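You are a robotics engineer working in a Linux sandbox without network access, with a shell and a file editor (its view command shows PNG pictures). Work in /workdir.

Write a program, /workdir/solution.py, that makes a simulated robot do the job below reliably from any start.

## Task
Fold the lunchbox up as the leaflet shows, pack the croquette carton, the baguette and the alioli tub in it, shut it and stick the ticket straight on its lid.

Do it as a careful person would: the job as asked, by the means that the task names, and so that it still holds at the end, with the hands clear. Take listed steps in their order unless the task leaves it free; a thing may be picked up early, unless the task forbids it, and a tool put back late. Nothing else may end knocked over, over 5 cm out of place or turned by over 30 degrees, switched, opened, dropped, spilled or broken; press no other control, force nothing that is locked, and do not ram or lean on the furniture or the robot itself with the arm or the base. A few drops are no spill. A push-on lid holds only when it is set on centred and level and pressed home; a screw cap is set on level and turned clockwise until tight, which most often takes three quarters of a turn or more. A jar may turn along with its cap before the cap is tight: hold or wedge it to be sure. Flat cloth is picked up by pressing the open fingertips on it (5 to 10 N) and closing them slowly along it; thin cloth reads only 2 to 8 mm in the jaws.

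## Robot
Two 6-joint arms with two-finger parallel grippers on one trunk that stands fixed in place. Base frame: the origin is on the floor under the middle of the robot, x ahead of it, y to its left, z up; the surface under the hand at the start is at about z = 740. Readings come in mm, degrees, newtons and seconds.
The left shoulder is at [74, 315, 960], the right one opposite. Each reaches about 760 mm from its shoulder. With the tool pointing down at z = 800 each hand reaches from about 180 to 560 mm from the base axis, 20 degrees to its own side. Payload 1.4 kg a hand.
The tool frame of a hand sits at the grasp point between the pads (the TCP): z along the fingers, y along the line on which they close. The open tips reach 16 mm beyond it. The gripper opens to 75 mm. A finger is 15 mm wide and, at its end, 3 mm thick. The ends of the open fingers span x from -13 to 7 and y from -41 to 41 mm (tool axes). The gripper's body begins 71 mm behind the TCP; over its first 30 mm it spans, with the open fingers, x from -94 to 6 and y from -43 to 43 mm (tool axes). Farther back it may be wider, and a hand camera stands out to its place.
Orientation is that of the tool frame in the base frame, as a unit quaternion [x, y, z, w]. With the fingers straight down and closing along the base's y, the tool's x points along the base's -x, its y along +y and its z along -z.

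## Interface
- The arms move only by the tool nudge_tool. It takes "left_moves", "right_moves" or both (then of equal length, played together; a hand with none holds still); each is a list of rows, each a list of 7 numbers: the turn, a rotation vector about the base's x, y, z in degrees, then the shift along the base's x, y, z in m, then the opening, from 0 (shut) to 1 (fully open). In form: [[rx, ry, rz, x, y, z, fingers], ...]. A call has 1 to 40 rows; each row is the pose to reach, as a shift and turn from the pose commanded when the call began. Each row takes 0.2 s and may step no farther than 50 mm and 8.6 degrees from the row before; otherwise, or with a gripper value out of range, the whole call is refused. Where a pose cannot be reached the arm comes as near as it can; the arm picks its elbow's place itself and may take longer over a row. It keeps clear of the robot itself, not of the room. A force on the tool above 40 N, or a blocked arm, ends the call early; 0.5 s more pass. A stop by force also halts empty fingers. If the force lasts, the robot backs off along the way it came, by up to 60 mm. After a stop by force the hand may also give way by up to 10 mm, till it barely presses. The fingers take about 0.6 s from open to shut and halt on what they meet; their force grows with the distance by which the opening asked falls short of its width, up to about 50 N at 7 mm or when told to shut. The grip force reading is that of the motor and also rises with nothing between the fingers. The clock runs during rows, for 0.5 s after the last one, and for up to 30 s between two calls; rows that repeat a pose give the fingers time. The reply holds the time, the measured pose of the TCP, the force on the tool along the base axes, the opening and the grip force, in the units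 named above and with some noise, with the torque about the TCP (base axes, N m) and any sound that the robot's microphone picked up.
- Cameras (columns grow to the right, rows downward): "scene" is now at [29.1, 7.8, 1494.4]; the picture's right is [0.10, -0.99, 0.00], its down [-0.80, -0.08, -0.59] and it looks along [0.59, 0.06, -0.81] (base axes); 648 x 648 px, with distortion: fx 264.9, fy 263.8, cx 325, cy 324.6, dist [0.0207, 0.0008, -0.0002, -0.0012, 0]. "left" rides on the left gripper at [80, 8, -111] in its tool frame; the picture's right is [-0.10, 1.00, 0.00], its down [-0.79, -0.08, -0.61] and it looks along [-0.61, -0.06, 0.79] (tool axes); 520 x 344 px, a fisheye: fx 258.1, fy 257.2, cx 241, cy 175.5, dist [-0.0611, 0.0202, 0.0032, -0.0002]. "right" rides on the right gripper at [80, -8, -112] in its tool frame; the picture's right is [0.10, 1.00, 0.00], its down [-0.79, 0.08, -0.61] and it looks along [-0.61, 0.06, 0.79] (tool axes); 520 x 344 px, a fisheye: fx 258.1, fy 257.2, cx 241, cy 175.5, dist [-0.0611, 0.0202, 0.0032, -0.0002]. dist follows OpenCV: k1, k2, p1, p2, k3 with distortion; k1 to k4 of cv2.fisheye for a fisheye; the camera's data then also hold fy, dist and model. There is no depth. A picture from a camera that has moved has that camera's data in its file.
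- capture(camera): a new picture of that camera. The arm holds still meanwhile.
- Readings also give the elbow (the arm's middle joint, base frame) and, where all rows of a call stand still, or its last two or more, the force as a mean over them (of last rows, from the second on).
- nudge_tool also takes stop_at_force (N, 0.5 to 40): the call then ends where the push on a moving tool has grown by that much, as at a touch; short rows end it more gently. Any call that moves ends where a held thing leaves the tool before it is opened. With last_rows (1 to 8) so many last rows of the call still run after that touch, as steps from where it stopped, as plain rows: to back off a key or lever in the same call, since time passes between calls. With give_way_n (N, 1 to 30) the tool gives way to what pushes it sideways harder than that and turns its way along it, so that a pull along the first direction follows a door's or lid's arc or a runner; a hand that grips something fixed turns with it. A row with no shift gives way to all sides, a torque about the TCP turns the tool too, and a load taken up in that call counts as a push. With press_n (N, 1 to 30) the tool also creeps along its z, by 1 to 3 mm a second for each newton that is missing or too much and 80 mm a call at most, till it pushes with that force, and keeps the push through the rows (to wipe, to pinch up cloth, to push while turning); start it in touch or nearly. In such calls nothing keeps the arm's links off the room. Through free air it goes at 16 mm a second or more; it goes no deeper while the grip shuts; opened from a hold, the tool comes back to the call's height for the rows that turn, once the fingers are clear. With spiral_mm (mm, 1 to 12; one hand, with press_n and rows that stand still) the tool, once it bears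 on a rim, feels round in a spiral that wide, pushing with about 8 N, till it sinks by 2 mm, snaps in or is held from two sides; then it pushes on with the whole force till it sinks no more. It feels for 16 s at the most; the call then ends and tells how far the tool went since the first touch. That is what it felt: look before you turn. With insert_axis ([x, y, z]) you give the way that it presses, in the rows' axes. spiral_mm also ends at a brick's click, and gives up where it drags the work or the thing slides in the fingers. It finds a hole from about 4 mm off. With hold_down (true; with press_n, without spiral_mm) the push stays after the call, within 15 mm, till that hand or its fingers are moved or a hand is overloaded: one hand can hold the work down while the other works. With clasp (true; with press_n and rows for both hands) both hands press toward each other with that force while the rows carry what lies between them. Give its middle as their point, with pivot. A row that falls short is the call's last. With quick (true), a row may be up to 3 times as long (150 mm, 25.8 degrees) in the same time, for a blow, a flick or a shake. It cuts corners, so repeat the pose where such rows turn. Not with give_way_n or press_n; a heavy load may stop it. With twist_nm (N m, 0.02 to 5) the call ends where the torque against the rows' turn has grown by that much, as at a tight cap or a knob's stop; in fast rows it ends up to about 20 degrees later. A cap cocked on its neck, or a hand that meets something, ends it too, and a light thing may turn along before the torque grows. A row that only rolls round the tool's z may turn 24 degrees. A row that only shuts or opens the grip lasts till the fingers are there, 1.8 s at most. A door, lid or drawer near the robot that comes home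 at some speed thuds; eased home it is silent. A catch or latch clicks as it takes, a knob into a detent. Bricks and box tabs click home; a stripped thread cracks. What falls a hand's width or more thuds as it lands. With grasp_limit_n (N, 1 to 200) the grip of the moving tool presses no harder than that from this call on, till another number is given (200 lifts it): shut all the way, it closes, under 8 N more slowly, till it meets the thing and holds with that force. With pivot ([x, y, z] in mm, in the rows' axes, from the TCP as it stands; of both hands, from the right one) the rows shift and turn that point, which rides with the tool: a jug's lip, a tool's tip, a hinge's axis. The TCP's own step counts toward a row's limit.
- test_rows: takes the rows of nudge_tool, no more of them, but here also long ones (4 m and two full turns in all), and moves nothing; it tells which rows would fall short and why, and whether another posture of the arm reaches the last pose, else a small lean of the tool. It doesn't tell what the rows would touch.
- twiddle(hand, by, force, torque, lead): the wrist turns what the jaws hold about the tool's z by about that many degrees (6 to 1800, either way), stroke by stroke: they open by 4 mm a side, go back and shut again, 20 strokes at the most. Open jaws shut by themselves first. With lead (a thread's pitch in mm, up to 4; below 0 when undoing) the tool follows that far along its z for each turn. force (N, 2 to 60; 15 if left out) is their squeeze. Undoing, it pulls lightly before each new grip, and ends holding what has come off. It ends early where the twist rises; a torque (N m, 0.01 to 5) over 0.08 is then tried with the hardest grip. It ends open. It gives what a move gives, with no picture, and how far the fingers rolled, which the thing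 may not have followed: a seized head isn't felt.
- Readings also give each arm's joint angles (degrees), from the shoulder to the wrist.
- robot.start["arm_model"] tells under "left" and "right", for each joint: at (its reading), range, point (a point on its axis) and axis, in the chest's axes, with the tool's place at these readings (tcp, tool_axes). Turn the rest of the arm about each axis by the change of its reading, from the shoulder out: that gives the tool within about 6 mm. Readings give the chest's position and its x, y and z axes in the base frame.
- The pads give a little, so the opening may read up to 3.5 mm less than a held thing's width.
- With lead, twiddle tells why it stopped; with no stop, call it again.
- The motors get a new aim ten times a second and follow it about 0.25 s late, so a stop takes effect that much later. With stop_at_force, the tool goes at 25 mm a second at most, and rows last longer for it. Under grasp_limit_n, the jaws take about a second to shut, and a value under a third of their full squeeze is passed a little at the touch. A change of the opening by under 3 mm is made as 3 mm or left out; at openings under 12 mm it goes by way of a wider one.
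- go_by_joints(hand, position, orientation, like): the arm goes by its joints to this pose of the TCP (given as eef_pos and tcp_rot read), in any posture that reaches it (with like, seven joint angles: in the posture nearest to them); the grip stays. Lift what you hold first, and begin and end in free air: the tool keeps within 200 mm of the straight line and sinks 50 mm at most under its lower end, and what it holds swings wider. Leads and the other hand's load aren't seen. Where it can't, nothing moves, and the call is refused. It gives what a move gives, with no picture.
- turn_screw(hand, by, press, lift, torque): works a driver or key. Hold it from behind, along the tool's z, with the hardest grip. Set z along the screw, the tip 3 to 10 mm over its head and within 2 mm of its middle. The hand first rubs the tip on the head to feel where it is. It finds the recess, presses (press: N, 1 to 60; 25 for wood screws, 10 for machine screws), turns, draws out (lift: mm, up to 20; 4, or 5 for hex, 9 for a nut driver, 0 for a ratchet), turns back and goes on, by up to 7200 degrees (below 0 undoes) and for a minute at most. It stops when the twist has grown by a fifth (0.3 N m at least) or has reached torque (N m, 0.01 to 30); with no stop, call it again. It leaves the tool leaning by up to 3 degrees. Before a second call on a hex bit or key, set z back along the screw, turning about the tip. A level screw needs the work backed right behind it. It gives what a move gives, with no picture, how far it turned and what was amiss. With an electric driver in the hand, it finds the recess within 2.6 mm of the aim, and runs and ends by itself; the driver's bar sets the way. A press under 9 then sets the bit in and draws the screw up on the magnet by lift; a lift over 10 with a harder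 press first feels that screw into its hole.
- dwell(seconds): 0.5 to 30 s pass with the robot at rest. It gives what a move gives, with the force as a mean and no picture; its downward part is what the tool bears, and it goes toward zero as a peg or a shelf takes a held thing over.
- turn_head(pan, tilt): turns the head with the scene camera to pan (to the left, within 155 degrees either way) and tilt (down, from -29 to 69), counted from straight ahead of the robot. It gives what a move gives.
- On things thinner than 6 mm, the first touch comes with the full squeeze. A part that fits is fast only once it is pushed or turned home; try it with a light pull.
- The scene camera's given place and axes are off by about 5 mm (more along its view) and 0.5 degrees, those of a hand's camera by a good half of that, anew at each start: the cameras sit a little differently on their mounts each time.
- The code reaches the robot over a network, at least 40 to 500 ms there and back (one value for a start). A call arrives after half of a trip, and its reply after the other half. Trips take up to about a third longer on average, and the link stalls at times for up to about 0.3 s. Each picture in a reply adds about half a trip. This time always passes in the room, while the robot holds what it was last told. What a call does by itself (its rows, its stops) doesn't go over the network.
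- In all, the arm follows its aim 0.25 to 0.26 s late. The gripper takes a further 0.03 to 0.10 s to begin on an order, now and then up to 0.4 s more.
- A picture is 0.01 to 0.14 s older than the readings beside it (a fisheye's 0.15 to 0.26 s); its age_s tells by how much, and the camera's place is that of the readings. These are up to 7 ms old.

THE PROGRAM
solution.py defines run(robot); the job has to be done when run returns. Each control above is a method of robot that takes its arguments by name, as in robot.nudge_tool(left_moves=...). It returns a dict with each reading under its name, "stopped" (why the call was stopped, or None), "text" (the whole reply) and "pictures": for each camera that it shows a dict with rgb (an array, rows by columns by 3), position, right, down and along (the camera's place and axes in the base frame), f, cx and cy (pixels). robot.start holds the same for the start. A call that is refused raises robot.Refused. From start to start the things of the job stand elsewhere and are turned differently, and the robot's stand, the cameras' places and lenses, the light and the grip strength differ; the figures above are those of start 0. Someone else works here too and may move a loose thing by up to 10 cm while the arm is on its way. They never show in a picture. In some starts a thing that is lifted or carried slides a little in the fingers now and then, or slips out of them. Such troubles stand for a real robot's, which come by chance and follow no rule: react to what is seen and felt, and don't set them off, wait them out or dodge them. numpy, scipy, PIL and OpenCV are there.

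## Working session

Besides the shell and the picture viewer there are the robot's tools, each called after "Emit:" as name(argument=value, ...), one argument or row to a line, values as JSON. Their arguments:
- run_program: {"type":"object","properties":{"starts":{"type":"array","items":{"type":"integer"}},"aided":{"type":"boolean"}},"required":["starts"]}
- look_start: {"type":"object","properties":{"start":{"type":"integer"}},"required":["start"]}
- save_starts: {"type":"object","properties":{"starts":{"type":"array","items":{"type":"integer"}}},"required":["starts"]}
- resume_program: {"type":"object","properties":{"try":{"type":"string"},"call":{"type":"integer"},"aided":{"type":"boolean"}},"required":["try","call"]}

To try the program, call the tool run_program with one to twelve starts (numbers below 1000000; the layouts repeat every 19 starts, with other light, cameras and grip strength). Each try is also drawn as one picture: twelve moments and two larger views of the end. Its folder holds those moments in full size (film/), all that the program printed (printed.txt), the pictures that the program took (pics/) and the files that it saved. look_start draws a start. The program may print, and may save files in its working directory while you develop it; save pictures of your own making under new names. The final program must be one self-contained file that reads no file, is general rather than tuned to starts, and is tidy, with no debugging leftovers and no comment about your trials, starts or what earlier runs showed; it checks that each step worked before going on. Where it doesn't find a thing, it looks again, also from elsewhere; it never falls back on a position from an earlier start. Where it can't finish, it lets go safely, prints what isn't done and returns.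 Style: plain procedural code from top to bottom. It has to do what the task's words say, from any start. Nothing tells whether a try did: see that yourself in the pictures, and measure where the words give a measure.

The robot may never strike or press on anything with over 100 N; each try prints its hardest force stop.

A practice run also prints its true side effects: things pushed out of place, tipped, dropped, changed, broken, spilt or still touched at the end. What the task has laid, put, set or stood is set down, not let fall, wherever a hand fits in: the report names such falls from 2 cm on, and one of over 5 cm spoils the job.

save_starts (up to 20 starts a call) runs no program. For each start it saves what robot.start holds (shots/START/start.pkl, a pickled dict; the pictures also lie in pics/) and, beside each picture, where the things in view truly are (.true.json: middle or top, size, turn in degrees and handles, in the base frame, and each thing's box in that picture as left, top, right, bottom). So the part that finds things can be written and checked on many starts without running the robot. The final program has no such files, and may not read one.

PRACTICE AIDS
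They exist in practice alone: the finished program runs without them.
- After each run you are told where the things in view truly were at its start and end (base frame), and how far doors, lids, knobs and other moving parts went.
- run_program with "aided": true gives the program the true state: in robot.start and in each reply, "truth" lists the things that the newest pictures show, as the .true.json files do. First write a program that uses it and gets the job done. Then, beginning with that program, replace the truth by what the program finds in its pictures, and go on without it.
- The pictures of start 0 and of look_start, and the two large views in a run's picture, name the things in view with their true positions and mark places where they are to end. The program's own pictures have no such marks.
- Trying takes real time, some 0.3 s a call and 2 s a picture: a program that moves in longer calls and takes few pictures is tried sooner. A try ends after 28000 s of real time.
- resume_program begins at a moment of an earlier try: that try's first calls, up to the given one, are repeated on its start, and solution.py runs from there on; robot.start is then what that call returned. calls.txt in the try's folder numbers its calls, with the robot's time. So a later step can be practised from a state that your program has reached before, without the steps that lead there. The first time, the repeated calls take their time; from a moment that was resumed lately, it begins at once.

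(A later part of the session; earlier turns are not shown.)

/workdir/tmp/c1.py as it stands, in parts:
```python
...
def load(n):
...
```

```bash
cd /workdir && cat tmp/v1/dbg.py tmp/v1/dry.py tmp/v1/model.py tmp/v1/build.py tmp/mock.py
```

```text
import pickle, base64
np.set_printoptions(precision=1, suppress=True, linewidth=200)
A=np.array
SHORT={'right front ear':'right front ear','left front ear':'left front ear','right back ear':'right back ear','left back ear':'left back ear','front wall':'front','back wall':'back','right outer wall':'right outer','left outer wall':'left outer','right wall top':'right top','left wall top':'left top','right inner wall':'right inner','left inner wall':'left inner','lid':'lid','tuck flap':'tuck','right lid wing':'right wing','left lid wing':'left wing'}
PIV={'lunchbox front wall':(-61.5,0),'lunchbox back wall':(61.5,0),'lunchbox left outer wall':(0,103.2),'lunchbox right outer wall':(0,-103.2)}
def tb(p): return (p-S['box'][0])@S['box'][1]
def show(tag,*hands):
    for h in hands or HANDS:
        p,R=tip_pose(h); g,Rg=goal_pose(h)
        print(tag,'t=%.0f'%S['last']['time'],h[0],'tip',tb(p),'err',(p-g)@S['box'][1],'rot %.1f'%np.linalg.norm(rotvec(R@Rg.T)),'F',(A(S['last'][h+'_contact_force'])@S['box'][1]).round(),'M',(100*A(S['last'][h+'_moment'])@S['box'][1]).round(),'gap',S['last'][h+'_finger_gap'])
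def truth_box(T):
    if 'lunchbox' not in T: return None
    b=T['lunchbox']; c=A(b['centre'][:2]); yaw=b['yaw']+90
    yaw=(yaw+90)%180-90
    P=[(0,0)]+[PIV[n] for n in PIV if n in T]; Q=[c]+[T[n]['pivot'][:2] for n in PIV if n in T]
    P=A(P,float);Q=A(Q,float)
    f=lambda x:np.r_[(P@rot([0,0,x[2]])[:2,:2].T+x[:2]-Q).ravel(),(x[2]-yaw)*1.0]
    return least_squares(f,np.r_[c,yaw]).x
def angles(tag,cams=('scene',)):
    a={};T={}
    for c in cams:
        picture(c); T.update({t['name']:t for t in S['truth'] or []})
    for t in T.values():
        if 'now' in t: a[SHORT[t['name'][9:]]]=round(t['now'])
    x=truth_box(T); S['T']=T
    print('  ##',tag,'#%d'%S['calls'],x if x is not None else '','tilt %d'%T['lunchbox']['tilt'] if x is not None and T['lunchbox']['tilt'] else '',' '.join(f"{''.join(w[0] for w in k.split()).upper() if ' ' in k else k}={v}" for k,v in sorted(a.items()) if v!=0))
    return a
def relocate(cams=('scene',)):
    a=angles('at',cams); x=truth_box(S['T'])
    if x is not None: S['box']=(vec(x[0],x[1],740),rot([0,0,x[2]]))
    S['folds'].update(a)
    if x is not None and S['T']['lunchbox']['tilt']>6: raise RuntimeError('tipped')
class Counting:
    def __init__(s,r): s.r=r; s.start=r.start; s.Refused=r.Refused
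    def __getattr__(s,n):
        f=getattr(s.r,n)
        def g(**k):
            S['calls']+=1
            return f(**k)
        return g
def run(robot):
    S['calls']=0
    if STATE:
        S.update(pickle.loads(base64.b64decode(STATE))); S.update(robot=Counting(robot),last=robot.start)
    else:
        setup(Counting(robot)); S['folds']={}
        for h in HANDS: S[h]['cal']=A(CAL5[h]); S[h]['cal'][17]+=1
    for i in range(FIRST,min(LAST+1,len(STEPS))):
        print('=====',i,STEPS[i].__name__,'call',S['calls'])
        relocate()
        STEPS[i]()
        pickle.dump({k:v for k,v in S.items() if k not in('robot','last','log','truth','T')},open('ckpt_%d.pkl'%(i+1),'wb'))
    relocate()
def spot(name):
    angles('spot',('scene',))
    if name not in S['T']: angles('spot',('left',))
    t=S['T'][name]; return t['centre'][0],t['centre'][1],t['yaw']
def foods():
    yaw=rotvec(S['box'][1])[2]
    print('   foods',*[f"| {n[:4]} {tb(A(S['T'][n]['centre'],float))} yaw {(S['T'][n]['yaw']-yaw)%180-90:.0f} tilt {S['T'][n]['tilt']}" for n in FOODS if n in S['T']])
# offline check of reach and clearances: exec after core.py+model.py+steps
import pickle,types
A=np.array; np.set_printoptions(precision=1,suppress=True,linewidth=200)
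def hand_points(gap,hand):
    P=[];L=[]
    for sg in (1,-1):
        for k in np.linspace(0,1,16):
            z=16-74*k; x0=-3-77*k; th=3+21*k
            for x in np.linspace(x0,6,2+int(8*k)):
                for y in (0,th): P.append((x,sg*(gap/2+y),z)); L.append('tip' if k<0.15 else 'finger')
    w=max(45,gap/2+25)
    for z in (-58,-85):
        for x in np.linspace(-94,6,11):
            for y in np.linspace(-w,w,11):
                if z==-58 and abs(y)<gap/2: P.append((x,y,-70))
                else: P.append((x,y,z))
                L.append('rail')
    for z in np.arange(-85,-230,-15):
        for a in np.radians(np.arange(0,360,30)): P.append((-44+32*np.cos(a),32*np.sin(a),z)); L.append('wrist')
    cy=8 if hand=='left' else -8
    for x in np.arange(-10,75,8): P.append((x,cy,-120)); L.append('stalk')
    for d in np.r_[np.eye(3),-np.eye(3),A([[a,b,c] for a in(1,-1) for b in(1,-1) for c in (1,-1)])/1.73]: P.append(A([88,cy,-118])+17*d); L.append('cam')
    return A(P)-TIP,A(L)
def slab_dist(P,poly):
    a=poly[:,:2]; b=np.roll(a,-1,0); X=P[:,None,:2]-a; E=b-a
    t=np.clip((X*E).sum(2)/(E*E).sum(1),0,1); d=np.linalg.norm(X-t[...,None]*E,axis=2).min(1)
    c=((a[:,1]>P[:,None,1])!=(b[:,1]>P[:,None,1]))&(X[...,0]<E[:,0]*X[...,1]/np.where(E[:,1]==0,1e-9,E[:,1]))
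    d=np.where(c.sum(1)%2==1,0,d)
    return np.hypot(d,np.maximum(abs(P[:,2]-1.5)-1.5,0))
AL,AX=pickle.load(open('tmp/armfit.pkl','rb'))
def spheres(h,q):
    p,R,pts,ax=chain(h,q)
    f=unit(pts[3]-pts[2]); F=[(pts[3],np.c_[f,ax[3],np.cross(f,ax[3])]),(pts[3],np.c_[ax[4],ax[3],np.cross(ax[4],ax[3])]),(pts[5],np.c_[ax[4],np.cross(ax[5],ax[4]),ax[5]]),(p,R)]
    return A([F[l][0]+F[l][1]@x[:3] for l,x in zip(AL,AX)])
def arm_gap(ql,qr):
    return (np.linalg.norm(spheres('left',ql)[:,None]-spheres('right',qr),axis=2)-AX[:,3,None]-AX[:,3]).min()
REPORT={}; QR={}
def note(key,d,info):
    if d<REPORT.get(key,(1e9,))[0]: REPORT[key]=(d,info)
def world_points(h,q,grip):
    p,R,pts,_=true_chain(h,q); P,L=hand_points(grip*75,h); W=P@R.T+p
    return W,L,pts
def check_row(state,folds,moving,forces={}):
    C={h:world_points(h,*state[h]) for h in HANDS}; F=panel_frames(folds)
    for h in moving:
        W,L,pts=C[h]; Bx=(W-S['box'][0])@S['box'][1]; tip=(true_chain(h,state[h][0])[0]-S['box'][0])@S['box'][1]
        q=state[h][0]; lo,hi=QR.get(h,(q,q)); QR[h]=(np.minimum(lo,q),np.maximum(hi,q))
        pc,Rc,_,_=chain(h,q+push_offset(h,q,forces.get(h,np.zeros(6)))); Wc=(hand_points(state[h][1]*75,h)[0]+TIP)@Rc.T+pc
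        d=np.hypot(np.maximum(Wc[:,0]-160,0),np.maximum(np.maximum(780-Wc[:,2],Wc[:,2]-865),0)); i=d.argmin(); note((h,'PLATE'),d[i]-20,(L[i],tip.round()))
        m=L!='tip'; i=np.where(m)[0][W[m,2].argmin()]; note((h,'table'),W[i,2]-740+5,(L[i],tip.round()))
    for h in HANDS:
        W,L,pts=C[h]; Bx=(W-S['box'][0])@S['box'][1]; tip=(true_chain(h,state[h][0])[0]-S['box'][0])@S['box'][1]; m=L!='tip'
        for n,P in PANELS.items():
            R,t=F[n]; d=slab_dist((Bx[m]-t)@R,P['outline']); i=d.argmin(); note((h,n),d[i],(L[m][i],tip.round()))
    from scipy.spatial import cKDTree
    tips=np.concatenate([((true_chain(h,state[h][0])[0]-S['box'][0])@S['box'][1]).round() for h in HANDS])
    def more(h):
        W,L,pts=C[h]; return W
    d,i=cKDTree(C['left'][0]).query(C['right'][0]); j=d.argmin(); note(('both','HANDS'),d[j],(C['right'][1][j],C['left'][1][i[j]],tips))
    note(('both','LIMIT'),arm_gap(*[state[h][0]+push_offset(h,state[h][0],forces.get(h,S[h]['force'])) for h in HANDS])-17,(tips,))
_way=way
def way(*a,**k):
    w=_way(*a,**k); w['folds']=dict(S['folds']); return w
def move(left=None,right=None,**opt):
    rows={}
    for h,ws in zip(HANDS,(left,right)):
        if not ws: continue
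        rows[h]=[]; prev=dict(S['shown'])
        for w in ws:
            st=trace(h,[w])
            for k,s in enumerate(st):
                f={n:prev.get(n,0)+(w['folds'].get(n,0)-prev.get(n,0))*(k+1)/len(st) for n in w['folds']}
                rows[h].append((s[0],s[1],f,s[2]))
            S[h].update(goal=st[-1][0],q=st[-1][0],grip=st[-1][1],force=st[-1][2]); prev=w['folds']
    n=max(len(r) for r in rows.values()); S['t']+=0.2*n+0.9
    for i in range(n):
        st={h:(rows[h][min(i,len(rows[h])-1)][:2] if h in rows else (S[h]['q'],S[h]['grip'])) for h in HANDS}
        f=max(rows.values(),key=len)[i][2]
        check_row(st,f,rows,{h:r[min(i,len(r)-1)][3] for h,r in rows.items()})
    S['shown']=f
    for h in HANDS: S['last'][h+'_finger_gap']=max(S[h]['grip']*75,S.get('drygap',0))
    return True
def settle(*a,**k): S['t']+=1.5
def report(tag,lim=8):
    print('==',tag,'t=%.0f'%S['t'],' '.join(f"{h[0]}:{QR[h][0].round().astype(int)}..{QR[h][1].round().astype(int)}" for h in QR))
    for k,(d,i) in REPORT.items():
        if d<lim: print('    ',k[0],k[1],'%.0f'%d,*i)
    REPORT.clear(); QR.clear(); S['misses']=0
def angles(*a,**k): return {}
def show(*a,**k): pass
def relocate(*a,**k): pass
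def dry_setup(x,y,yaw,start=5):
    setup(types.SimpleNamespace(start=pickle.load(open(f'shots/{start}/start.pkl','rb'))))
    S.update(box=(vec(x,y,740),rot([0,0,yaw])),folds={},shown={},t=0,dry=True)
    S['robot']=types.SimpleNamespace(dwell=lambda **k:None)
def relax(h): S[h]['force']=np.zeros(6)
def tb(p): return p
print=(lambda P:lambda *a,**k:None if str(a[0]).startswith('      f') else P(*a,**k))(print)
DRYFOOD={'croquette carton':[649,225,-86],'baguette':[661,354,151],'alioli tub':[465,390,42]}; SEEN={}
def spot(name):
    SEEN[name]=SEEN.get(name,0)+1
    return DRYFOOD[name] if SEEN[name]==1 else (540,240,-86)
def foods(): pass


TABLE = 740.0
PANELS = {}


def add_panel(name, parent, hinge, axis, outline):
    PANELS[name] = dict(parent=parent, hinge=vec(*hinge, 1.5), axis=vec(*axis, 0), outline=np.array([(u, v, 1.5) for u, v in outline]))


def mirrored(half):
    return [(u, -v) for u, v in half[::-1]]


def both_halves(half):
    return half + mirrored(half)


add_panel("base", None, (0, 0), (1, 0), both_halves([(-61.5, 103.2), (61.5, 103.2)]))
add_panel("front", "base", (-61.5, 0), (0, 1), both_halves([(-113.5, 0.01), (-116.5, 7.5), (-124.5, 11), (-124.5, 99.8), (-61.5, 99.8)]))
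add_panel("back", "base", (61.5, 0), (0, -1), both_halves([(61.5, 99.8), (124.5, 99.8)]))
add_panel("lid", "back", (124.5, 0), (0, -1), both_halves([(124.5, 91.7), (244.5, 91.7)]))
add_panel("tuck", "lid", (244.5, 0), (0, -1), both_halves([(244.5, 86), (281, 86), (291, 83.3), (298.3, 76), (301, 66)]))
for side, hand in ((1, "left"), (-1, "right")):
    for name, parent, hinge, outline in (
            ("front ear", "front", 99.8, [(-123.5, 99.8), (-121.5, 134), (-108, 156.5), (-69, 156.5), (-65, 152.5), (-65, 99.8)]),
            ("back ear", "back", 99.8, [(65, 99.8), (65, 152.5), (69, 156.5), (108, 156.5), (121.5, 134), (123.5, 99.8)]),
            ("outer", "base", 103.2, [(-63, 103.2), (-63, 166.3), (63, 166.3), (63, 103.2)]),
            ("top", hand + " outer", 166.3, [(-60, 166.3), (-60, 173.1), (60, 173.1), (60, 166.3)]),
            ("inner", hand + " top", 173.1, [(-59, 173.1), (-56.5, 234.3), (56.5, 234.3), (59, 173.1)]),
            ("wing", "lid", 91.7, [(127, 91.7), (131, 105), (141, 119), (157, 132), (179, 144.7), (220, 144.7), (238, 91.7)])):
        add_panel(hand + " " + name, parent, (0, side * hinge), (side, 0), outline if side > 0 else mirrored(outline))


def panel_frames(folds):
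    frames = {"base": (np.eye(3), np.zeros(3))}
    for name, panel in PANELS.items():
        if panel["parent"]:
            R0, t0 = frames[panel["parent"]]
            R = rot(panel["axis"] * folds.get(name, 0.0))
            frames[name] = (R0 @ R, t0 + R0 @ (panel["hinge"] - R @ panel["hinge"]))
    return frames


def at(u, v, z):
    return S["box"][0] + S["box"][1] @ vec(u, v, z)


def along(*direction):
    return S["box"][1] @ vec(*direction)


def held(camera, swing=0.0, tilt=0.0):
    """The tool over the box: camera toward that azimuth, swung toward the camera, tilted toward a finger."""
    return S["box"][1] @ rot([0, 0, camera - 180]) @ rot([tilt, 0, 0]) @ rot([0, -swing, 0]) @ DOWN
import sys,glob,base64,pickle
# build.py FIRST LAST [RUN]
first,last=int(sys.argv[1]),int(sys.argv[2]); state=''
if first:
    f=glob.glob('runs/%03d_*/ckpt_%d.pkl'%(int(sys.argv[3]),first))[0]; b=open(f,'rb').read(); state=base64.b64encode(b).decode()
    print('resume',f.split('/')[1],'call',pickle.loads(b)['calls'])
s=''.join(open(f).read() for f in ('core.py','model.py','steps.py','pack.py','lid.py','ticket.py','cal5.py','dbg.py'))
open('solution.py','w').write(s+f'\nFIRST,LAST,STATE={first},{last},"{state}"\n')
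import pickle,numpy as np
K={}; exec(open('tmp/v1/core.py').read(),K)
class Mock:
    class Refused(Exception): pass
    def __init__(s,n):
        s.start=pickle.load(open(f'shots/{n}/start.pkl','rb'))
        import json,glob
        d={}
        for f in glob.glob(f'shots/{n}/pics/*.true.json'):
            T=json.load(open(f)); T=T if isinstance(T,list) else T['things']; d.update({t['name']:t for t in T})
        s.start['truth']=list(d.values())
        K['setup'](s); s.q={h:K['S'][h]['q'].copy() for h in K['HANDS']}; s.g={h:1 for h in s.q}; s.t=0
    def reply(s):
        r={k:v for k,v in s.start.items() if k not in('pictures','arm_model')}; r.update(time=s.t,text='',stopped=None)
        for h,q in s.q.items():
            r[h+'_joint angles']=[q[0],q[1],0,*q[2:]]; r[h+'_eef_pos']=list(K['chain'](h,q)[0]); r[h+'_finger_gap']=75*s.g[h]
        return r
    def nudge_tool(s,**k):
        for h in s.q:
            if h+'_moves' in k:
                p,R=K['chain'](h,s.q[h])[:2]; n=len(k[h+'_moves'])
                for r in k[h+'_moves']:
                    s.q[h]=K['solve'](h,p+1000*np.array(r[3:6]),K['rot'](r[:3])@R,s.q[h],K['chain'])[0]; s.g[h]=r[6]
        s.t+=0.2*n+0.8; return s.reply()
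    def go_by_joints(s,**k): return s.reply()
    def capture(s,camera): return dict(pictures={camera:s.start['pictures'][camera]},text='',truth=s.start['truth'])
if __name__=='__main__':
    import sys; G={}; exec(open('solution.py').read(),G)
    for n in sys.argv[1:]: m=Mock(int(n)); G['run'](m); print(n,m.t)
```

```bash
cd /workdir && cat tmp/tour2.py | head -90; cat tmp/c4.py; cat tmp/lay2.py; cat tmp/p.sh; ls runs | tail -5; ls runs/069*/ | head -20; df -h . | tail -1
```

```text
import pickle
np.set_printoptions(precision=1, suppress=True, linewidth=200)
SIDE={"left":1,"right":-1}
# u, v(own side +), z, camera turn toward own side, swing, lean toward robot / outward
TOUR=[(-30,120,190,0,5,0),(-40,0,110,0,0,0),(20,0,100,0,14,0),(90,90,100,0,0,-20),(0,190,110,0,8,8),(-20,100,130,0,42,0),(10,-40,140,0,35,12),(0,60,120,-40,15,0),
      (-40,70,100,90,0,0),(-50,40,110,90,25,30),(20,100,150,90,45,0),(40,0,190,90,40,60),(-20,10,120,90,0,58),(-40,50,130,90,25,-25),(0,140,150,45,25,0),
      (130,300,160,80,10,45),(60,360,170,70,30,0),(200,260,190,85,20,50),(-60,300,150,50,10,0),(-30,200,200,20,20,0)]
def tour_pose(h,u,v,z,turn,swing,lean):
    s=SIDE[h]; return at(u,s*v,z),held(180-s*turn,swing,s*lean)
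D=[]
def run(robot):
    try: run2(robot)
    except Exception as e: print('EXC',repr(e))
    pickle.dump((D,{h:S[h] for h in HANDS},{k:v for k,v in robot.start.items() if k!='pictures'}),open('tour.pkl','wb'))
def run2(robot):
    setup(robot); T={t['name']:t for t in robot.start['truth']}; c=T['lunchbox']['centre']
    def snap(cam,tag):
        r=robot.capture(camera=cam); p=dict(r['pictures'][cam]); p['rgb']=cv2.imencode('.png',p['rgb'])[1]
        D.append(dict(tag=tag,cam=cam,pic=p,q={h:S[h]['q'].copy() for h in HANDS},read={k:v for k,v in r.items() if k not in('pictures','text')}))
    home=lambda h:[way(vec(*goal_pose(h)[0][:2],960),speed=250),way(vec(250,SIDE[h]*430,980),rot([0,-5,0])@DOWN,1,speed=250)]
    move(**{h:home(h) for h in HANDS}); snap('scene','first')
    for h in HANDS:
        S['box']=(vec(np.clip(c[0],355,400),np.clip(c[1],-50,50),740),np.eye(3))
        for i,t in enumerate(TOUR):
            p,R=tour_pose(h,*t)
            move(**{h:[way(p,R,1,speed=250),way(rows=3)]}); snap(h,'tour')
        move(**{h:[way(*tour_pose(h,-30,100,170,0,5,0),speed=250)]})
        B=rot([0,0,T['lunchbox']['yaw']+90])
        for u,v,turn,swing in ((30,0,0,0),(100,80,0,0),(110,0,0,25),(40,-60,0,0),(40,40,90,0),(40,0,90,25)):
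            p=vec(*c[:2],743)+B@vec(u+max(0,290-c[0])-max(0,c[0]-360),SIDE[h]*v,0); R=held(180-SIDE[h]*turn,swing)
            q,m=solve(h,p+[0,0,50],R,S[h]['goal'])
            if m>1 or q[2]<25: continue
            move(**{h:[way(p+[0,0,50],R,0.1),way(p+[0,0,25],speed=60),way(p-[0,0,3],speed=15)]})
            for f in (5,10):
                move(**{h:[way(force=[0,0,-f],rows=3),way(force=[0,0,-f],rows=3)]})
                D.append(dict(tag='touch',cam=h,f=f,swing=swing,q={h:S[h]['q'].copy() for h in HANDS},read={k:v for k,v in S['last'].items() if k not in('pictures','text')}))
            snap(h,'pressed')
            move(**{h:[way(rows=2),way(p+[0,0,50],speed=60)]})
        move(**{h:[way(at(-30,0,150),held(180,15))]+home(h)[1:]})
    snap('scene','last')
    # resync tests
    h='right'; rep=lambda t:print(t,(S[h]['q']-S[h]['aim']).round(2),S['last']['time'])
    move(right=[way(vec(300,-100,850),held(180,10))]); rep('normal')
    S['dry']=1
    move(right=[way(vec(230,-100,830),held(180,30),speed=60),way(vec(300,-100,850),held(180,10),speed=60)]); print(tip_pose(h)[0]); rep('through')
    move(right=[way(vec(230,-100,830),held(180,30),speed=60)]); rep('short')
    q=solve(h,vec(300,-100,850),held(180,10),S[h]['q'])[0]
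    for q in (S[h]['q']+0.1*(q-S[h]['q']),q):
        p,R=chain(h,q)[:2]
        try:
            take(robot.go_by_joints(hand=h,position=list(map(float,p)),orientation=list(map(float,Rotation.from_matrix(R).as_quat())))); S[h].update(aim=q.copy(),goal=q.copy()); rep('joints')
        except robot.Refused as e: print('refused',e)
        for k in (1,-1):
            send({h:[(q+2*k,1)]*2+[(q,1)]*4}); rep('after %d'%k)
    send({h:[(q+0.5,1)]*2},stop_at_force=0.5); rep('stop')
import pickle,types,time,sys
for f in ('a_motion','b_model','c_sight'): exec(open(f'src/{f}.py').read())
np.set_printoptions(precision=1,suppress=True,linewidth=200); A=np.array
probe=print
OUT=pickle.load(open('data/c1.pkl','rb'))
def replay(d):
    for h in HANDS: S[h]['q']=d['q'][h]
    S['last']={**S['last'],**{h+'_finger_gap':7.5 if d['tag']=='pressed' and h==d['cam'] else 75 for h in HANDS}}
    S['robot'].capture=lambda camera:dict(pictures={camera:dict(d['pic'],rgb=cv2.imdecode(d['pic']['rgb'],1))})
ims=[]
for n in (0,1,5,6):
    D,arms,st=pickle.load(open(f'data/tour{n}.pkl','rb')); setup(types.SimpleNamespace(start=pickle.load(open(f'shots/{n}/start.pkl','rb'))))
    replay(D[0]); t=time.time(); calibrate_scene(); bp,bR=OUT[n][2]; print(n,S['box'],S['box']-[*bp[:2],rotvec(bR)[2]],S['scene']['calibration'],'%.1fs'%(time.time()-t))
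    vs=[snap('scene')]
    for h in HANDS:
        V=[]
        for d in D:
            if d['cam']==h and d['tag']=='tour': replay(d); V.append(snap(h))
        fit_arm(h,V); full=S[h]['calibration']; t=time.time()
        fit_arm(h,[V[i] for i in (19,0,1,6,7,3,5,8,12,13,10,15,16,18)])
        print('   %.1fs'%(time.time()-t),'diff',np.abs([true_chain(h,d['q'][h])[0]-true_chain(h,d['q'][h],full)[0] for d in D if d['cam']==h]).max(0),'touch',A([true_chain(h,d['q'][h])[0][2]-743 for d in D if d['cam']==h and d['tag']=='touch']))
    vs.append(V[8 if n%2 else 0])
    for v in vs:
        v['pose']=camera_pose(v); im=v['rgb'][...,::-1].copy(); cv2.drawContours(im,cv2.findContours(v['hidden'],1,1)[0],-1,(0,255,0))
        for p in match_box(v,v['pose'],panel_frames(S['box'],{}),3)['pixels']: cv2.circle(im,tuple(np.int32(p.round())),1,(255,0,0),-1)
        ims.append(im[150:494,64:584] if v['camera']=='scene' else im[::-1,::-1])
cv2.imwrite('tmp/a.png',np.vstack([np.hstack(ims[0:6:2]),np.hstack(ims[1:6:2])]))
import json,glob
for f in ('core.py','model.py'): exec(open('tmp/v1/'+f).read())
def things(n):
    d={}
    for f in glob.glob(f'shots/{n}/pics/*.true.json'):
        T=json.load(open(f)); T=T if isinstance(T,list) else T['things']
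        d.update({t['name']:t for t in T})
    t=d['ticket']; a=np.radians(t['yaw']+90)
    d['label feeder']=dict(centre=[t['centre'][0]+43*np.cos(a),t['centre'][1]+43*np.sin(a)],yaw=t['yaw'],size=[120,118,75])
    return d
def rect(t):
    return (np.array([[1,1],[1,-1],[-1,-1],[-1,1]])*np.array(t['size'][:2])/2)@rot([0,0,t['yaw']])[:2,:2].T+t['centre'][:2]
if __name__=='__main__':
  out=[];k=0.31
  px=lambda P:np.c_[(610-P[:,1])*k,(860-P[:,0])*k].astype(np.int32)
  for n in range(19):
    d=things(n); im=np.full((240,380,3),255,np.uint8); b=d['lunchbox']
    for P in PANELS.values(): cv2.fillPoly(im,[px(P['outline']@rot([0,0,b['yaw']+90]).T+b['centre'])],(170,210,230))
    for x,c in ((325,(0,0,255)),(395,(0,160,0))):
        for nm,P in PANELS.items():
            if x==325 or not any(w in nm for w in('lid','wing','tuck')): cv2.polylines(im,[px(P['outline']+[x,0,0])],True,c)
    for nm in ('croquette carton','baguette','alioli tub','ticket','label feeder'):
        if nm in d: cv2.polylines(im,[px(rect(d[nm]))],True,(0,0,0)); cv2.putText(im,nm[0],tuple(px(np.array([d[nm]['centre']]))[0]),0,0.35,(255,0,0))
    cv2.circle(im,tuple(px(np.array([[60,300]]))[0]),int(625*k),(200,200,200))
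    cv2.putText(im,str(n),(3,14),0,0.5,(0,0,0)); cv2.rectangle(im,(0,0),(379,239),(0,0,0)); out.append(im)
  out.append(out[0]*0)
  cv2.imwrite('tmp/a.png',np.vstack([np.hstack(out[i:i+4]) for i in range(0,20,4)]))
#!/bin/bash
# p.sh RUN FIRST LAST
sed -n "${2:-1},${3:-999}p" runs/$(printf %03d $1)_*/printed.txt | sed -e 's/LI=9[12] //; s/LO=90 //; s/LT=8[78] //; s/RI=89 //; s/RO=90 //; s/RT=90 //; s/front=\(90\|89\) //; s/[LR][BF]E=90 //g' | cut -c1-150
068_start6
069_start0
069_start1
069_start5
069_start6
runs/069_start0/:
calls.txt
film
film.png
pics
printed.txt
solution.py
tour.pkl

runs/069_start1/:
calls.txt
film
film.png
pics
printed.txt
solution.py
tour.pkl

runs/069_start5/:
calls.txt
/dev/vda        252G  1.9G   80G   3% /
```

```bash
cd /workdir && sed -n 120,241p tmp/v1/core.py; python3 - <<'E'
import json,glob
f=sorted(glob.glob('shots/5/pics/*.true.json'))
print(f)
T=json.load(open([x for x in f if 'scene' in x][0]))
T=T if isinstance(T,list) else T['things']
for t in T[:16]: print(str(t)[:330])
E
```

```text
    return reply


def send(aims, **options):
    """aims: for each hand a list of (joint aim, opening), one for each row."""
    count = max(len(a) for a in aims.values())
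    aims = {h: a + a[-1:] * (count - len(a)) for h, a in aims.items()}
    poses = {h: [chain(h, S[h]["aim"])[:2]] for h in aims}
    rows = []
    for i in range(count):
        before = {h: rows[-1][h][0] if rows else S[h]["aim"] for h in aims}
        need = 1
        for h in aims:
            (p0, R0), (p1, R1) = poses[h][-1], chain(h, aims[h][i][0])[:2]
            need = max(need, np.linalg.norm(p1 - p0) / 46, np.linalg.norm(rotvec(R1 @ R0.T)) / 8.2)
            poses[h].append((p1, R1))
        need = int(np.ceil(need))
        for k in range(1, need + 1):
            rows.append({h: (before[h] + (aims[h][i][0] - before[h]) * k / need, aims[h][i][1]) for h in aims})
    for first in range(0, len(rows), 40):
        part, moves = rows[first:first + 40], {}
        for h in aims:
            p0, R0 = chain(h, S[h]["aim"])[:2]
            moves[h + "_moves"] = []
            for row in part:
                p, R = chain(h, row[h][0])[:2]
                moves[h + "_moves"].append([*map(float, rotvec(R @ R0.T)), *map(float, (p - p0) / 1000), float(row[h][1])])
        reply = take(S["robot"].nudge_tool(**moves, **options))
        for h in aims:
            S[h]["aim"], S[h]["grip"] = part[-1][h]
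        S.setdefault("log", []).append(({h: [r[h][0] for r in part] for h in aims}, {h: S[h]["q"] for h in HANDS}, reply["time"]))
        if reply["stopped"] or "out of reach" in reply["text"]:
            for h in HANDS if reply["stopped"] else aims:
                S[h].update(aim=S[h]["q"].copy(), goal=S[h]["q"].copy(), force=np.zeros(6))
            return False
    return True


def way(p=None, R=None, grip=None, force=None, speed=150.0, rows=1, lever=0.0, torque=None):
    return dict(p=p, R=R, grip=grip, force=force, speed=speed, rows=rows, lever=lever, torque=torque)


def trace(hand, ways):
    arm = S[hand]
    q, grip, force = arm["goal"], arm["grip"], arm["force"]
    p, R = goal_pose(hand)
    out = []
    for w in ways:
        p1 = p if w["p"] is None else np.asarray(w["p"], float)
        R1 = R if w["R"] is None else w["R"]
        grip1 = grip if w["grip"] is None else w["grip"]
        force1 = np.zeros(3) if w["force"] is None else np.asarray(w["force"], float)
        force1 = np.r_[force1, np.cross(w["lever"] * R1[:, 1], force1) + (0 if w["torque"] is None else 1000 * np.asarray(w["torque"], float))]
        turn = rotvec(R1 @ R.T)
        n = int(np.ceil(max(w["rows"], np.linalg.norm(p1 - p) / (0.2 * w["speed"]), np.linalg.norm(turn) / min(6.5, 2 + 0.04 * w["speed"]))))
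        for k in np.arange(1, n + 1) / n:
            q, miss = solve(hand, p + (p1 - p) * k, rot(turn * k) @ R, q)
            if miss > 3:
                S["misses"] = S.get("misses", 0) + 1
                if S["misses"] < 6:
                    print("MISS", hand, round(miss), (p + (p1 - p) * k).round(), q.round())
                if miss > 12 and not S.get("dry"):
                    raise RuntimeError("out of reach")
            out.append((q, grip1, force + (force1 - force) * k))
        p, R, grip, force = p1, R1, grip1, force1
    return out


def push_offset(hand, q, force):
    p, _, points, axes = true_chain(hand, q)
    return np.degrees((cross(axes, p - points) @ force[:3] + axes @ force[3:]) / 1000 / STIFFNESS)


def dead_band(hand, q):
    """How far each joint's aim has to lead before the joint moves; it grows with the weight that the joint bears."""
    _, R, points, axes = chain(hand, q)
    arms = points[4] - points
    arms[4] = points[5] + 100 * R[:, 2] - points[4]
    return FRICTION + FRICTION_GROWTH * np.abs(cross(axes, arms)[:, 2])


def compensate(hand, steps):
    arm = S[hand]
    at, aims = arm["q"].copy(), []
    for q, grip, force in steps:
        push, band = push_offset(hand, q, force), dead_band(hand, q)
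        side = np.clip((q - at) / 0.06, -1, 1)
        side = np.where(np.abs(push) > 0.5 * band, np.where(np.abs(q - at) > 0.15, side, np.sign(push)), side)
        aims.append((np.clip(q + push + side * band - SAG, arm["limits"][:, 0] + 0.5, arm["limits"][:, 1] - 0.5), grip))
        at = q
    return aims


def move(left=None, right=None, **options):
    steps = {h: trace(h, w) for h, w in zip(HANDS, (left, right)) if w}
    ok = send({**S.pop("braced", {}), **{h: compensate(h, s) for h, s in steps.items()}}, **options)
    if ok:
        for h, s in steps.items():
            S[h]["goal"], _, S[h]["force"] = s[-1]
    return ok


def settle(*hands, tolerance=1.0, tries=4):
    for _ in range(tries):
        aims = {}
        for h in hands:
            arm = S[h]
            if np.linalg.norm(tip_pose(h)[0] - goal_pose(h)[0]) > tolerance:
                e = arm["goal"] - arm["q"]
                lead = arm["aim"] - arm["q"]
                loaded, band = np.sign(lead) == np.sign(e), dead_band(h, arm["q"])
                aim = np.where(loaded & (np.abs(lead) > 0.6 * band), arm["aim"] + e, arm["goal"] + 0.9 * np.sign(e) * band - SAG)
                aims[h] = [(np.where(np.abs(e) > 0.07, aim, arm["q"] + 0.5 * lead), arm["grip"])]
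        if not aims:
            return
        send(aims)


def picture(camera):
    reply = S["robot"].capture(camera=camera)
    S["truth"] = reply.get("truth")
    return reply["pictures"][camera]
['shots/5/pics/000_left.true.json', 'shots/5/pics/000_right.true.json', 'shots/5/pics/000_scene.true.json']
{'name': 'lunchbox', 'centre': [352.0, 15.0, 741.0], 'size': [206.0, 123.0, 3.0], 'yaw': -94.0, 'tilt': 0, 'foot_top_z': [740.0, 743.0], 'box': [293, 336, 368, 384]}
{'name': 'croquette carton', 'centre': [649.0, 225.0, 756.0], 'size': [110.0, 52.0, 32.0], 'yaw': -86.0, 'tilt': 0, 'foot_top_z': [740.0, 772.0], 'box': [259, 266, 293, 283]}
{'name': 'lunchbox inside', 'top': [356.0, 14.0, 743.0], 'size': [162.0, 96.0], 'yaw': -94.0}
{'name': 'baguette', 'centre': [661.0, 354.0, 755.0], 'size': [129.0, 41.0, 31.0], 'yaw': 151.0, 'tilt': 0, 'foot_top_z': [740.0, 771.0]}
{'name': 'alioli tub', 'centre': [465.0, 390.0, 762.0], 'size': [56.0, 56.0, 43.0], 'yaw': 42.0, 'tilt': 0, 'foot_top_z': [740.0, 783.0], 'box': [202, 303, 222, 324]}
{'name': 'ticket', 'centre': [598.0, -298.0, 815.0], 'size': [60.0, 80.0, 0.0], 'yaw': -98.0, 'tilt': 0, 'foot_top_z': [815.0, 816.0]}
{'name': 'lunchbox left inner wall', 'centre': [365.0, 218.0, 741.0], 'handles': [[367.0, 242.0, 741.0]], 'moves': 'turns', 'axis': [1.0, -0.06, 0.0], 'pivot': [363.0, 187.0, 741.0], 'now': 0.0, 'shut_open': [90.0, 0.0], 'box': [248, 332, 278, 369]}
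{'name': 'lunchbox right front ear', 'centre': [252.0, -107.0, 741.0], 'handles': [[255.0, -129.0, 741.0]], 'moves': 'turns', 'axis': [-1.0, 0.06, 0.0], 'pivot': [252.0, -79.0, 741.0], 'now': -0.0, 'shut_open': [90.0, 0.0], 'box': [364, 384, 386, 406]}
{'name': 'lunchbox left wall top', 'centre': [363.0, 184.0, 741.0], 'moves': 'turns', 'axis': [1.0, -0.06, 0.0], 'pivot': [363.0, 181.0, 741.0], 'now': 0.0, 'shut_open': [90.0, 0.0], 'box': [269, 334, 280, 370]}
{'name': 'lunchbox left outer wall', 'centre': [361.0, 149.0, 741.0], 'moves': 'turns', 'axis': [1.0, -0.06, 0.0], 'pivot': [359.0, 118.0, 741.0], 'now': 0.0, 'shut_open': [90.0, 0.0], 'box': [271, 333, 301, 374]}
{'name': 'lunchbox front wall', 'centre': [260.0, 21.0, 741.0], 'moves': 'turns', 'axis': [0.06, 1.0, 0.0], 'pivot': [291.0, 19.0, 741.0], 'now': 0.0, 'shut_open': [90.0, 0.0], 'box': [289, 374, 365, 406]}
{'name': 'lunchbox right outer wall', 'centre': [343.0, -120.0, 741.0], 'moves': 'turns', 'axis': [-1.0, 0.06, 0.0], 'pivot': [345.0, -88.0, 741.0], 'now': 0.0, 'shut_open': [90.0, 0.0], 'box': [366, 344, 390, 387]}
{'name': 'lunchbox right wall top', 'centre': [341.0, -155.0, 741.0], 'moves': 'turns', 'axis': [-1.0, 0.06, 0.0], 'pivot': [341.0, -151.0, 741.0], 'now': 0.0, 'shut_open': [90.0, 0.0], 'box': [389, 354, 392, 386]}
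{'name': 'lunchbox left back ear', 'centre': [452.0, 136.0, 741.0], 'handles': [[449.0, 158.0, 741.0]], 'moves': 'turns', 'axis': [1.0, -0.06, 0.0], 'pivot': [452.0, 108.0, 741.0], 'now': 0.0, 'shut_open': [90.0, 0.0], 'box': [284, 318, 305, 336]}
{'name': 'lunchbox left front ear', 'centre': [269.0, 148.0, 741.0], 'handles': [[274.0, 169.0, 741.0]], 'moves': 'turns', 'axis': [1.0, -0.06, 0.0], 'pivot': [265.0, 120.0, 741.0], 'now': -0.0, 'shut_open': [90.0, 0.0], 'box': [270, 372, 293, 395]}
{'name': 'lunchbox right inner wall', 'centre': [339.0, -189.0, 741.0], 'handles': [[337.0, -212.0, 741.0]], 'moves': 'turns', 'axis': [-1.0, 0.06, 0.0], 'pivot': [341.0, -158.0, 741.0], 'now': 0.0, 'shut_open': [90.0, 0.0], 'box': [391, 349, 415, 387]}
```

```bash
cd /workdir && ls runs | tr '\n' ' ' | cut -c1-400; echo; tmp/p.sh 45 1 60 | cut -c1-135; echo ------; tmp/p.sh 46 1 40 | cut -c1-135
```

```text
002_start4 003_start4 004_start16 005_start5 006_start5 007_start5 008_start5 009_start5 010_start5 011_start5 012_start5 013_start5 014_start5 015_start5 016_start5 017_start5 018_start5 019_start5 020_start5 021_start5 022_start5 023_start5 024_start5 025_start5 026_start5 027_start5 028_start5 029_start5 030_start5 031_start5 032_start5 033_start5 034_start5 035_start5 036_start5 037_start5 038

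===== 3 step_front_lift call 68
  ## at #69 [404.7  -1.7   0.2]  RBE=90
shut t=111 l tip [-92.   85.1   0.8] err [-2.5  1.1 -1.3] rot 0.4 F [-1.  1. 24.] M [  5. -89.   2.] gap 69.3
top t=114 l tip [-86.1  84.7  14.9] err [ 1.8 -0.  -2.4] rot 1.4 F [-3.  0. 22.] M [  1. -82.  -2.] gap 67.8
  ## top #81 [404.4  -1.8   0.3]  back=37 front=28 RBE=90
  ## at #85 [404.2  -1.6   0.5]  back=37 front=8 RBE=90
shut t=129 l tip [-91.   84.7   1.7] err [-2.1  0.7 -1.6] rot 0.2 F [-3.  0. 24.] M [  7. -87.  -4.] gap 68.7
top t=134 l tip [-80.6  84.8  21.3] err [ 1.2  0.4 -3.2] rot 0.9 F [-4.  0. 22.] M [ 25. -57.  11.] gap 61.8
  ## top #97 [404.8  -1.6   0.5]  back=36 front=50 RBE=90
  ## at #101 [406.8  -1.8   0. ]  back=36 front=22 RBE=90
shut t=149 l tip [-87.   84.2   1.6] err [-2.1  0.2 -1.7] rot 0.1 F [-0. -1. 22.] M [  6. -84.   1.] gap 69.6
top t=154 l tip [-77.1  82.5  19.7] err [-0.7 -1.6 -4.9] rot 0.4 F [-3. -1. 20.] M [ 13. -39.   2.] gap 50.4
  ## top #113 [407.8  -2.4   0.1]  back=36 front=72 RBE=90
===== 4 step_front_crease call 113
  ## at #114 [407.8  -2.4   0.1]  back=36 front=72 RBE=90
down t=163 r tip [-84.8 -48.6  37.4] err [-2.3 -2.6 -0.5] rot 0.8 F [ 1. -0.  2.] M [-5.  3. -1.] gap 74.7
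  ## down #121 [407.9  -2.3  -0. ]  front=72 RBE=90
gripped t=166 r tip [-78.3 -44.1  42.2] err [4.2 1.9 4.3] rot 1.4 F [-1. -2.  6.] M [-9. 75.  1.] gap 3.3
  ## gripped #123 [407.4  -2.6  -0.3]  front=68 RBE=90
carried t=178 r tip [-68.6 -43.7  43.5] err [3.8 2.3 1.4] rot 0.8 F [ 0.  0. -1.] M [ 19. -31.  -8.] gap 2.7
  ## carried #129 [373.4   0.4  -0.3]  back=36 front=73 RBE=90
stroke t=182 r tip [-27.5 -45.3  30.5] err [ 5.9  0.7 -2.2] rot 1.5 F [-1.  1. 17.] M [-32.  41.   3.] gap 2.7
  ## stroke #131 [371.8   1.   -0.7]  back=36 front=133 RBE=90
lean 41.16807199928568 radius 38.506535971970784 box [376.6   0.  740. ]
open t=183 r tip [-32.9 -48.7  18.1] err [-3.3 -2.7 -7. ] rot 1.0 F [-1.  2. 12.] M [ 6. 34.  2.] gap 16.8
  ## open #133 [372.2   1.   -0.7]  back=36 front=139 LFE=-5 RFE=-5
down t=185 r tip [-30.8 -48.4  12.7] err [-15.5  -2.4  -1.3] rot 3.3 F [-1.  1. 16.] M [-3. 28.  2.] gap 31.5
  ## down #135 [373.4   0.6  -0.3]  back=36 front=134 LFE=-1 RFE=-1
down t=187 r tip [-36.1 -49.4   9.5] err [-25.9  -3.4   1. ] rot 6.2 F [-0.  1. 18.] M [ 2. 45.  9.] gap 32.4
  ## down #137 [373.4   0.6  -0.3]  back=36 front=135 LFE=-2 RFE=-2
down t=188 r tip [-43.4 -49.4   5.8] err [-34.8  -3.4   3.4] rot 7.7 F [-0.  1. 21.] M [-6. 34.  3.] gap 32.7
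  ## down #139 [373.4   0.6  -0.3]  back=36 front=135 LFE=-2 RFE=-2
  ## at #142 [403.6  -1.    1.3] tilt 35 back=35 front=74 LFE=-1 RFE=-1
===== 5 step_front_ears call 142
  ## at #143 [403.4  -1.    1.3] tilt 35 back=35 front=74 LFE=-1 RFE=-1
swept t=210 l tip [-62.6  79.7  43.8] err [-9.6  3.  -1.2] rot 2.8 F [-2.  5.  1.] M [-27.  -9.   9.] gap 44.4
  ## swept #152 [486.   23.8 -45.3] tilt 4 back=5 front=116 LFE=-2 LO=2 RBE=89 RFE=-6 RI=1 RO=4 RT=1
clamped t=212 l tip [-60.7  79.7  43.2] err [-0.7  7.7 -1.8] rot 2.0 F [ 3. -0. -1.] M [-15.  -4.   8.] gap 9.6
  ## clamped #154 [486.   23.8 -45.3] tilt 4 back=5 front=116 LFE=-3 LO=2 RBE=89 RFE=-6 RI=1 RO=4 RT=1
  ## at #156 [486.   23.8 -45.3] tilt 4 back=5 front=118 LFE=-3 LO=3 RBE=89 RFE=-6 RI=1 RO=4 RT=1
   >> 219.7 stopped in row 7 (right hand): the held thing left the tool; the commanded pose is now the measured one
FAILED t=220 r tip [ -47.4 -167.3  144.9] err [0. 0. 0.] rot 0.0 F [ 0. -0. -1.] M [-1.  1. -3.] gap 12.6
  ## failed #160 [ 403.8 -112.2  -89.9] tilt 21 back=21 front=61 LBE=89 LFE=-1 LO=1 RBE=89 RFE=-1 RI=1 RT=1 RW=1
Traceback (most recent call last):
  File "solution.py", line 738, in run
    STEPS[i]()
    ~~~~~~~~^^
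  File "solution.py", line 650, in step_front_ears
    go(hand, hover(hand, at(-60, SIDE[hand] * 180, 150), held(180, 10)))
    ~~^^^^^^^^^^^^^^^^^^^^^^^^^^^^^^^^^^^^^^^^^^^^^^^^^^^^^^^^^^^^^^^^^^
  File "solution.py", line 305, in go
    raise RuntimeError("move failed")
RuntimeError: move failed
------
===== 4 step_front_crease call 113
  ## at #114 [407.8  -2.4   0.1]  back=36 front=72 RBE=90
down t=163 r tip [-84.6 -47.7  37.7] err [-2.1 -1.7 -0.1] rot 0.9 F [-0.  0.  2.] M [-6.  3.  1.] gap 74.7
  ## down #121 [407.9  -2.5   0.1]  front=72 RBE=90
gripped t=165 r tip [-78.  -43.   42.8] err [4.5 3.  4.9] rot 1.4 F [ 0. -3.  6.] M [-12.  77.   9.] gap 3.3
  ## gripped #123 [407.9  -2.3  -0. ]  front=68 RBE=90
carried t=177 r tip [-68.2 -43.2  44.2] err [4.1 2.8 2.2] rot 1.1 F [ 0. -0.  0.] M [ 19. -28.  -4.] gap 2.7
  ## carried #129 [374.9  -0.9  -0.6]  front=73 RBE=90
stroke t=185 r tip [-27.3 -44.7  32.8] err [6.1 1.3 0.1] rot 1.5 F [-1. -1. 12.] M [-23.  22.   5.] gap 2.7
  ## stroke #132 [373.2  -1.   -0.7]  back=36 front=132 RBE=90
lean 41.10564404210886 radius 41.59954709864662 box [371.4   0.  740. ]
open t=186 r tip [-31.3 -50.   20.7] err [-2.9 -4.  -7.4] rot 1.1 F [-1.  2.  6.] M [ 2. 22.  0.] gap 12.9
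  ## open #134 [373.2  -1.   -0.7]  back=36 front=135 LFE=-2 RFE=-2
down t=188 r tip [-27.4 -50.1  19.9] err [-7.8 -4.1 -5.4] rot 2.0 F [-1.  2.  8.] M [-1. 31.  2.] gap 24.3
  ## down #136 [373.2  -1.   -0.7]  back=36 front=136 LFE=-2 RFE=-2
down t=190 r tip [-25.5 -51.   18.2] err [-16.1  -5.    0.3] rot 3.7 F [-2.  1. 13.] M [-4. 41. 11.] gap 33.0
  ## down #138 [373.2  -1.   -0.7]  back=36 front=136 LFE=-3 RFE=-3
down t=191 r tip [-40.2 -52.6   5.4] err [-37.8  -6.6   1.2] rot 8.1 F [-3. -0. 18.] M [-6. 19.  2.] gap 39.6
  ## down #140 [373.2  -1.   -0.7]  back=36 front=99 LFE=-1 RFE=-1
  ## at #143 [378.8  -2.    2.1]  back=35 front=78 LFE=-1 RFE=-1
===== 5 step_front_ears call 143
  ## at #144 [378.8  -2.    2.1]  back=35 front=78 LFE=-1 RFE=-1
swept t=204 r tip [-60.5 -79.7  44.8] err [-7.5 -3.  -0.2] rot 1.4 F [-3. -3.  2.] M [-2. -6. -3.] gap 44.1
  ## swept #151 [378.4  -1.2   1.9]  back=35 front=81 LFE=-1 LO=1 RFE=130 RT=1
clamped t=206 r tip [-62.3 -73.9  43.5] err [-2.3 -1.9 -1.5] rot 0.8 F [ 2.  1. -0.] M [-2.  4.  8.] gap 10.2
  ## clamped #153 [378.4  -1.2   1.9]  back=35 LFE=-1 LO=1 RFE=170 RT=1
  ## at #155 [377.4  -1.2   1.4]  back=35 front=79 LFE=-1 LO=1 RFE=86 RT=1
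swept t=228 l tip [-56.3  75.6  45.9] err [-3.4 -1.1  0.9] rot 0.8 F [-2.  4.  2.] M [-1. -6.  2.] gap 44.1
  ## swept #165 [377.4  -1.2   1.4]  back=35 front=81 LFE=130 LO=1 RFE=86 RT=1
clamped t=230 l tip [-61.4  72.1  47.8] err [-1.4  0.1  2.8] rot 0.7 F [ 3. -0.  1.] M [-23.   2. -42.] gap 7.8
  ## clamped #167 [377.   -1.4   1.6]  back=35 LFE=172 LO=1 RFE=86 RT=1
  ## at #169 [377.2  -1.4   1.6]  back=35 front=79 LFE=88 LO=1 RFE=86 RT=1
  ## at #170 [377.2  -1.4   1.6]  back=35 front=79 LFE=88 LO=1 RFE=86 RT=1
```

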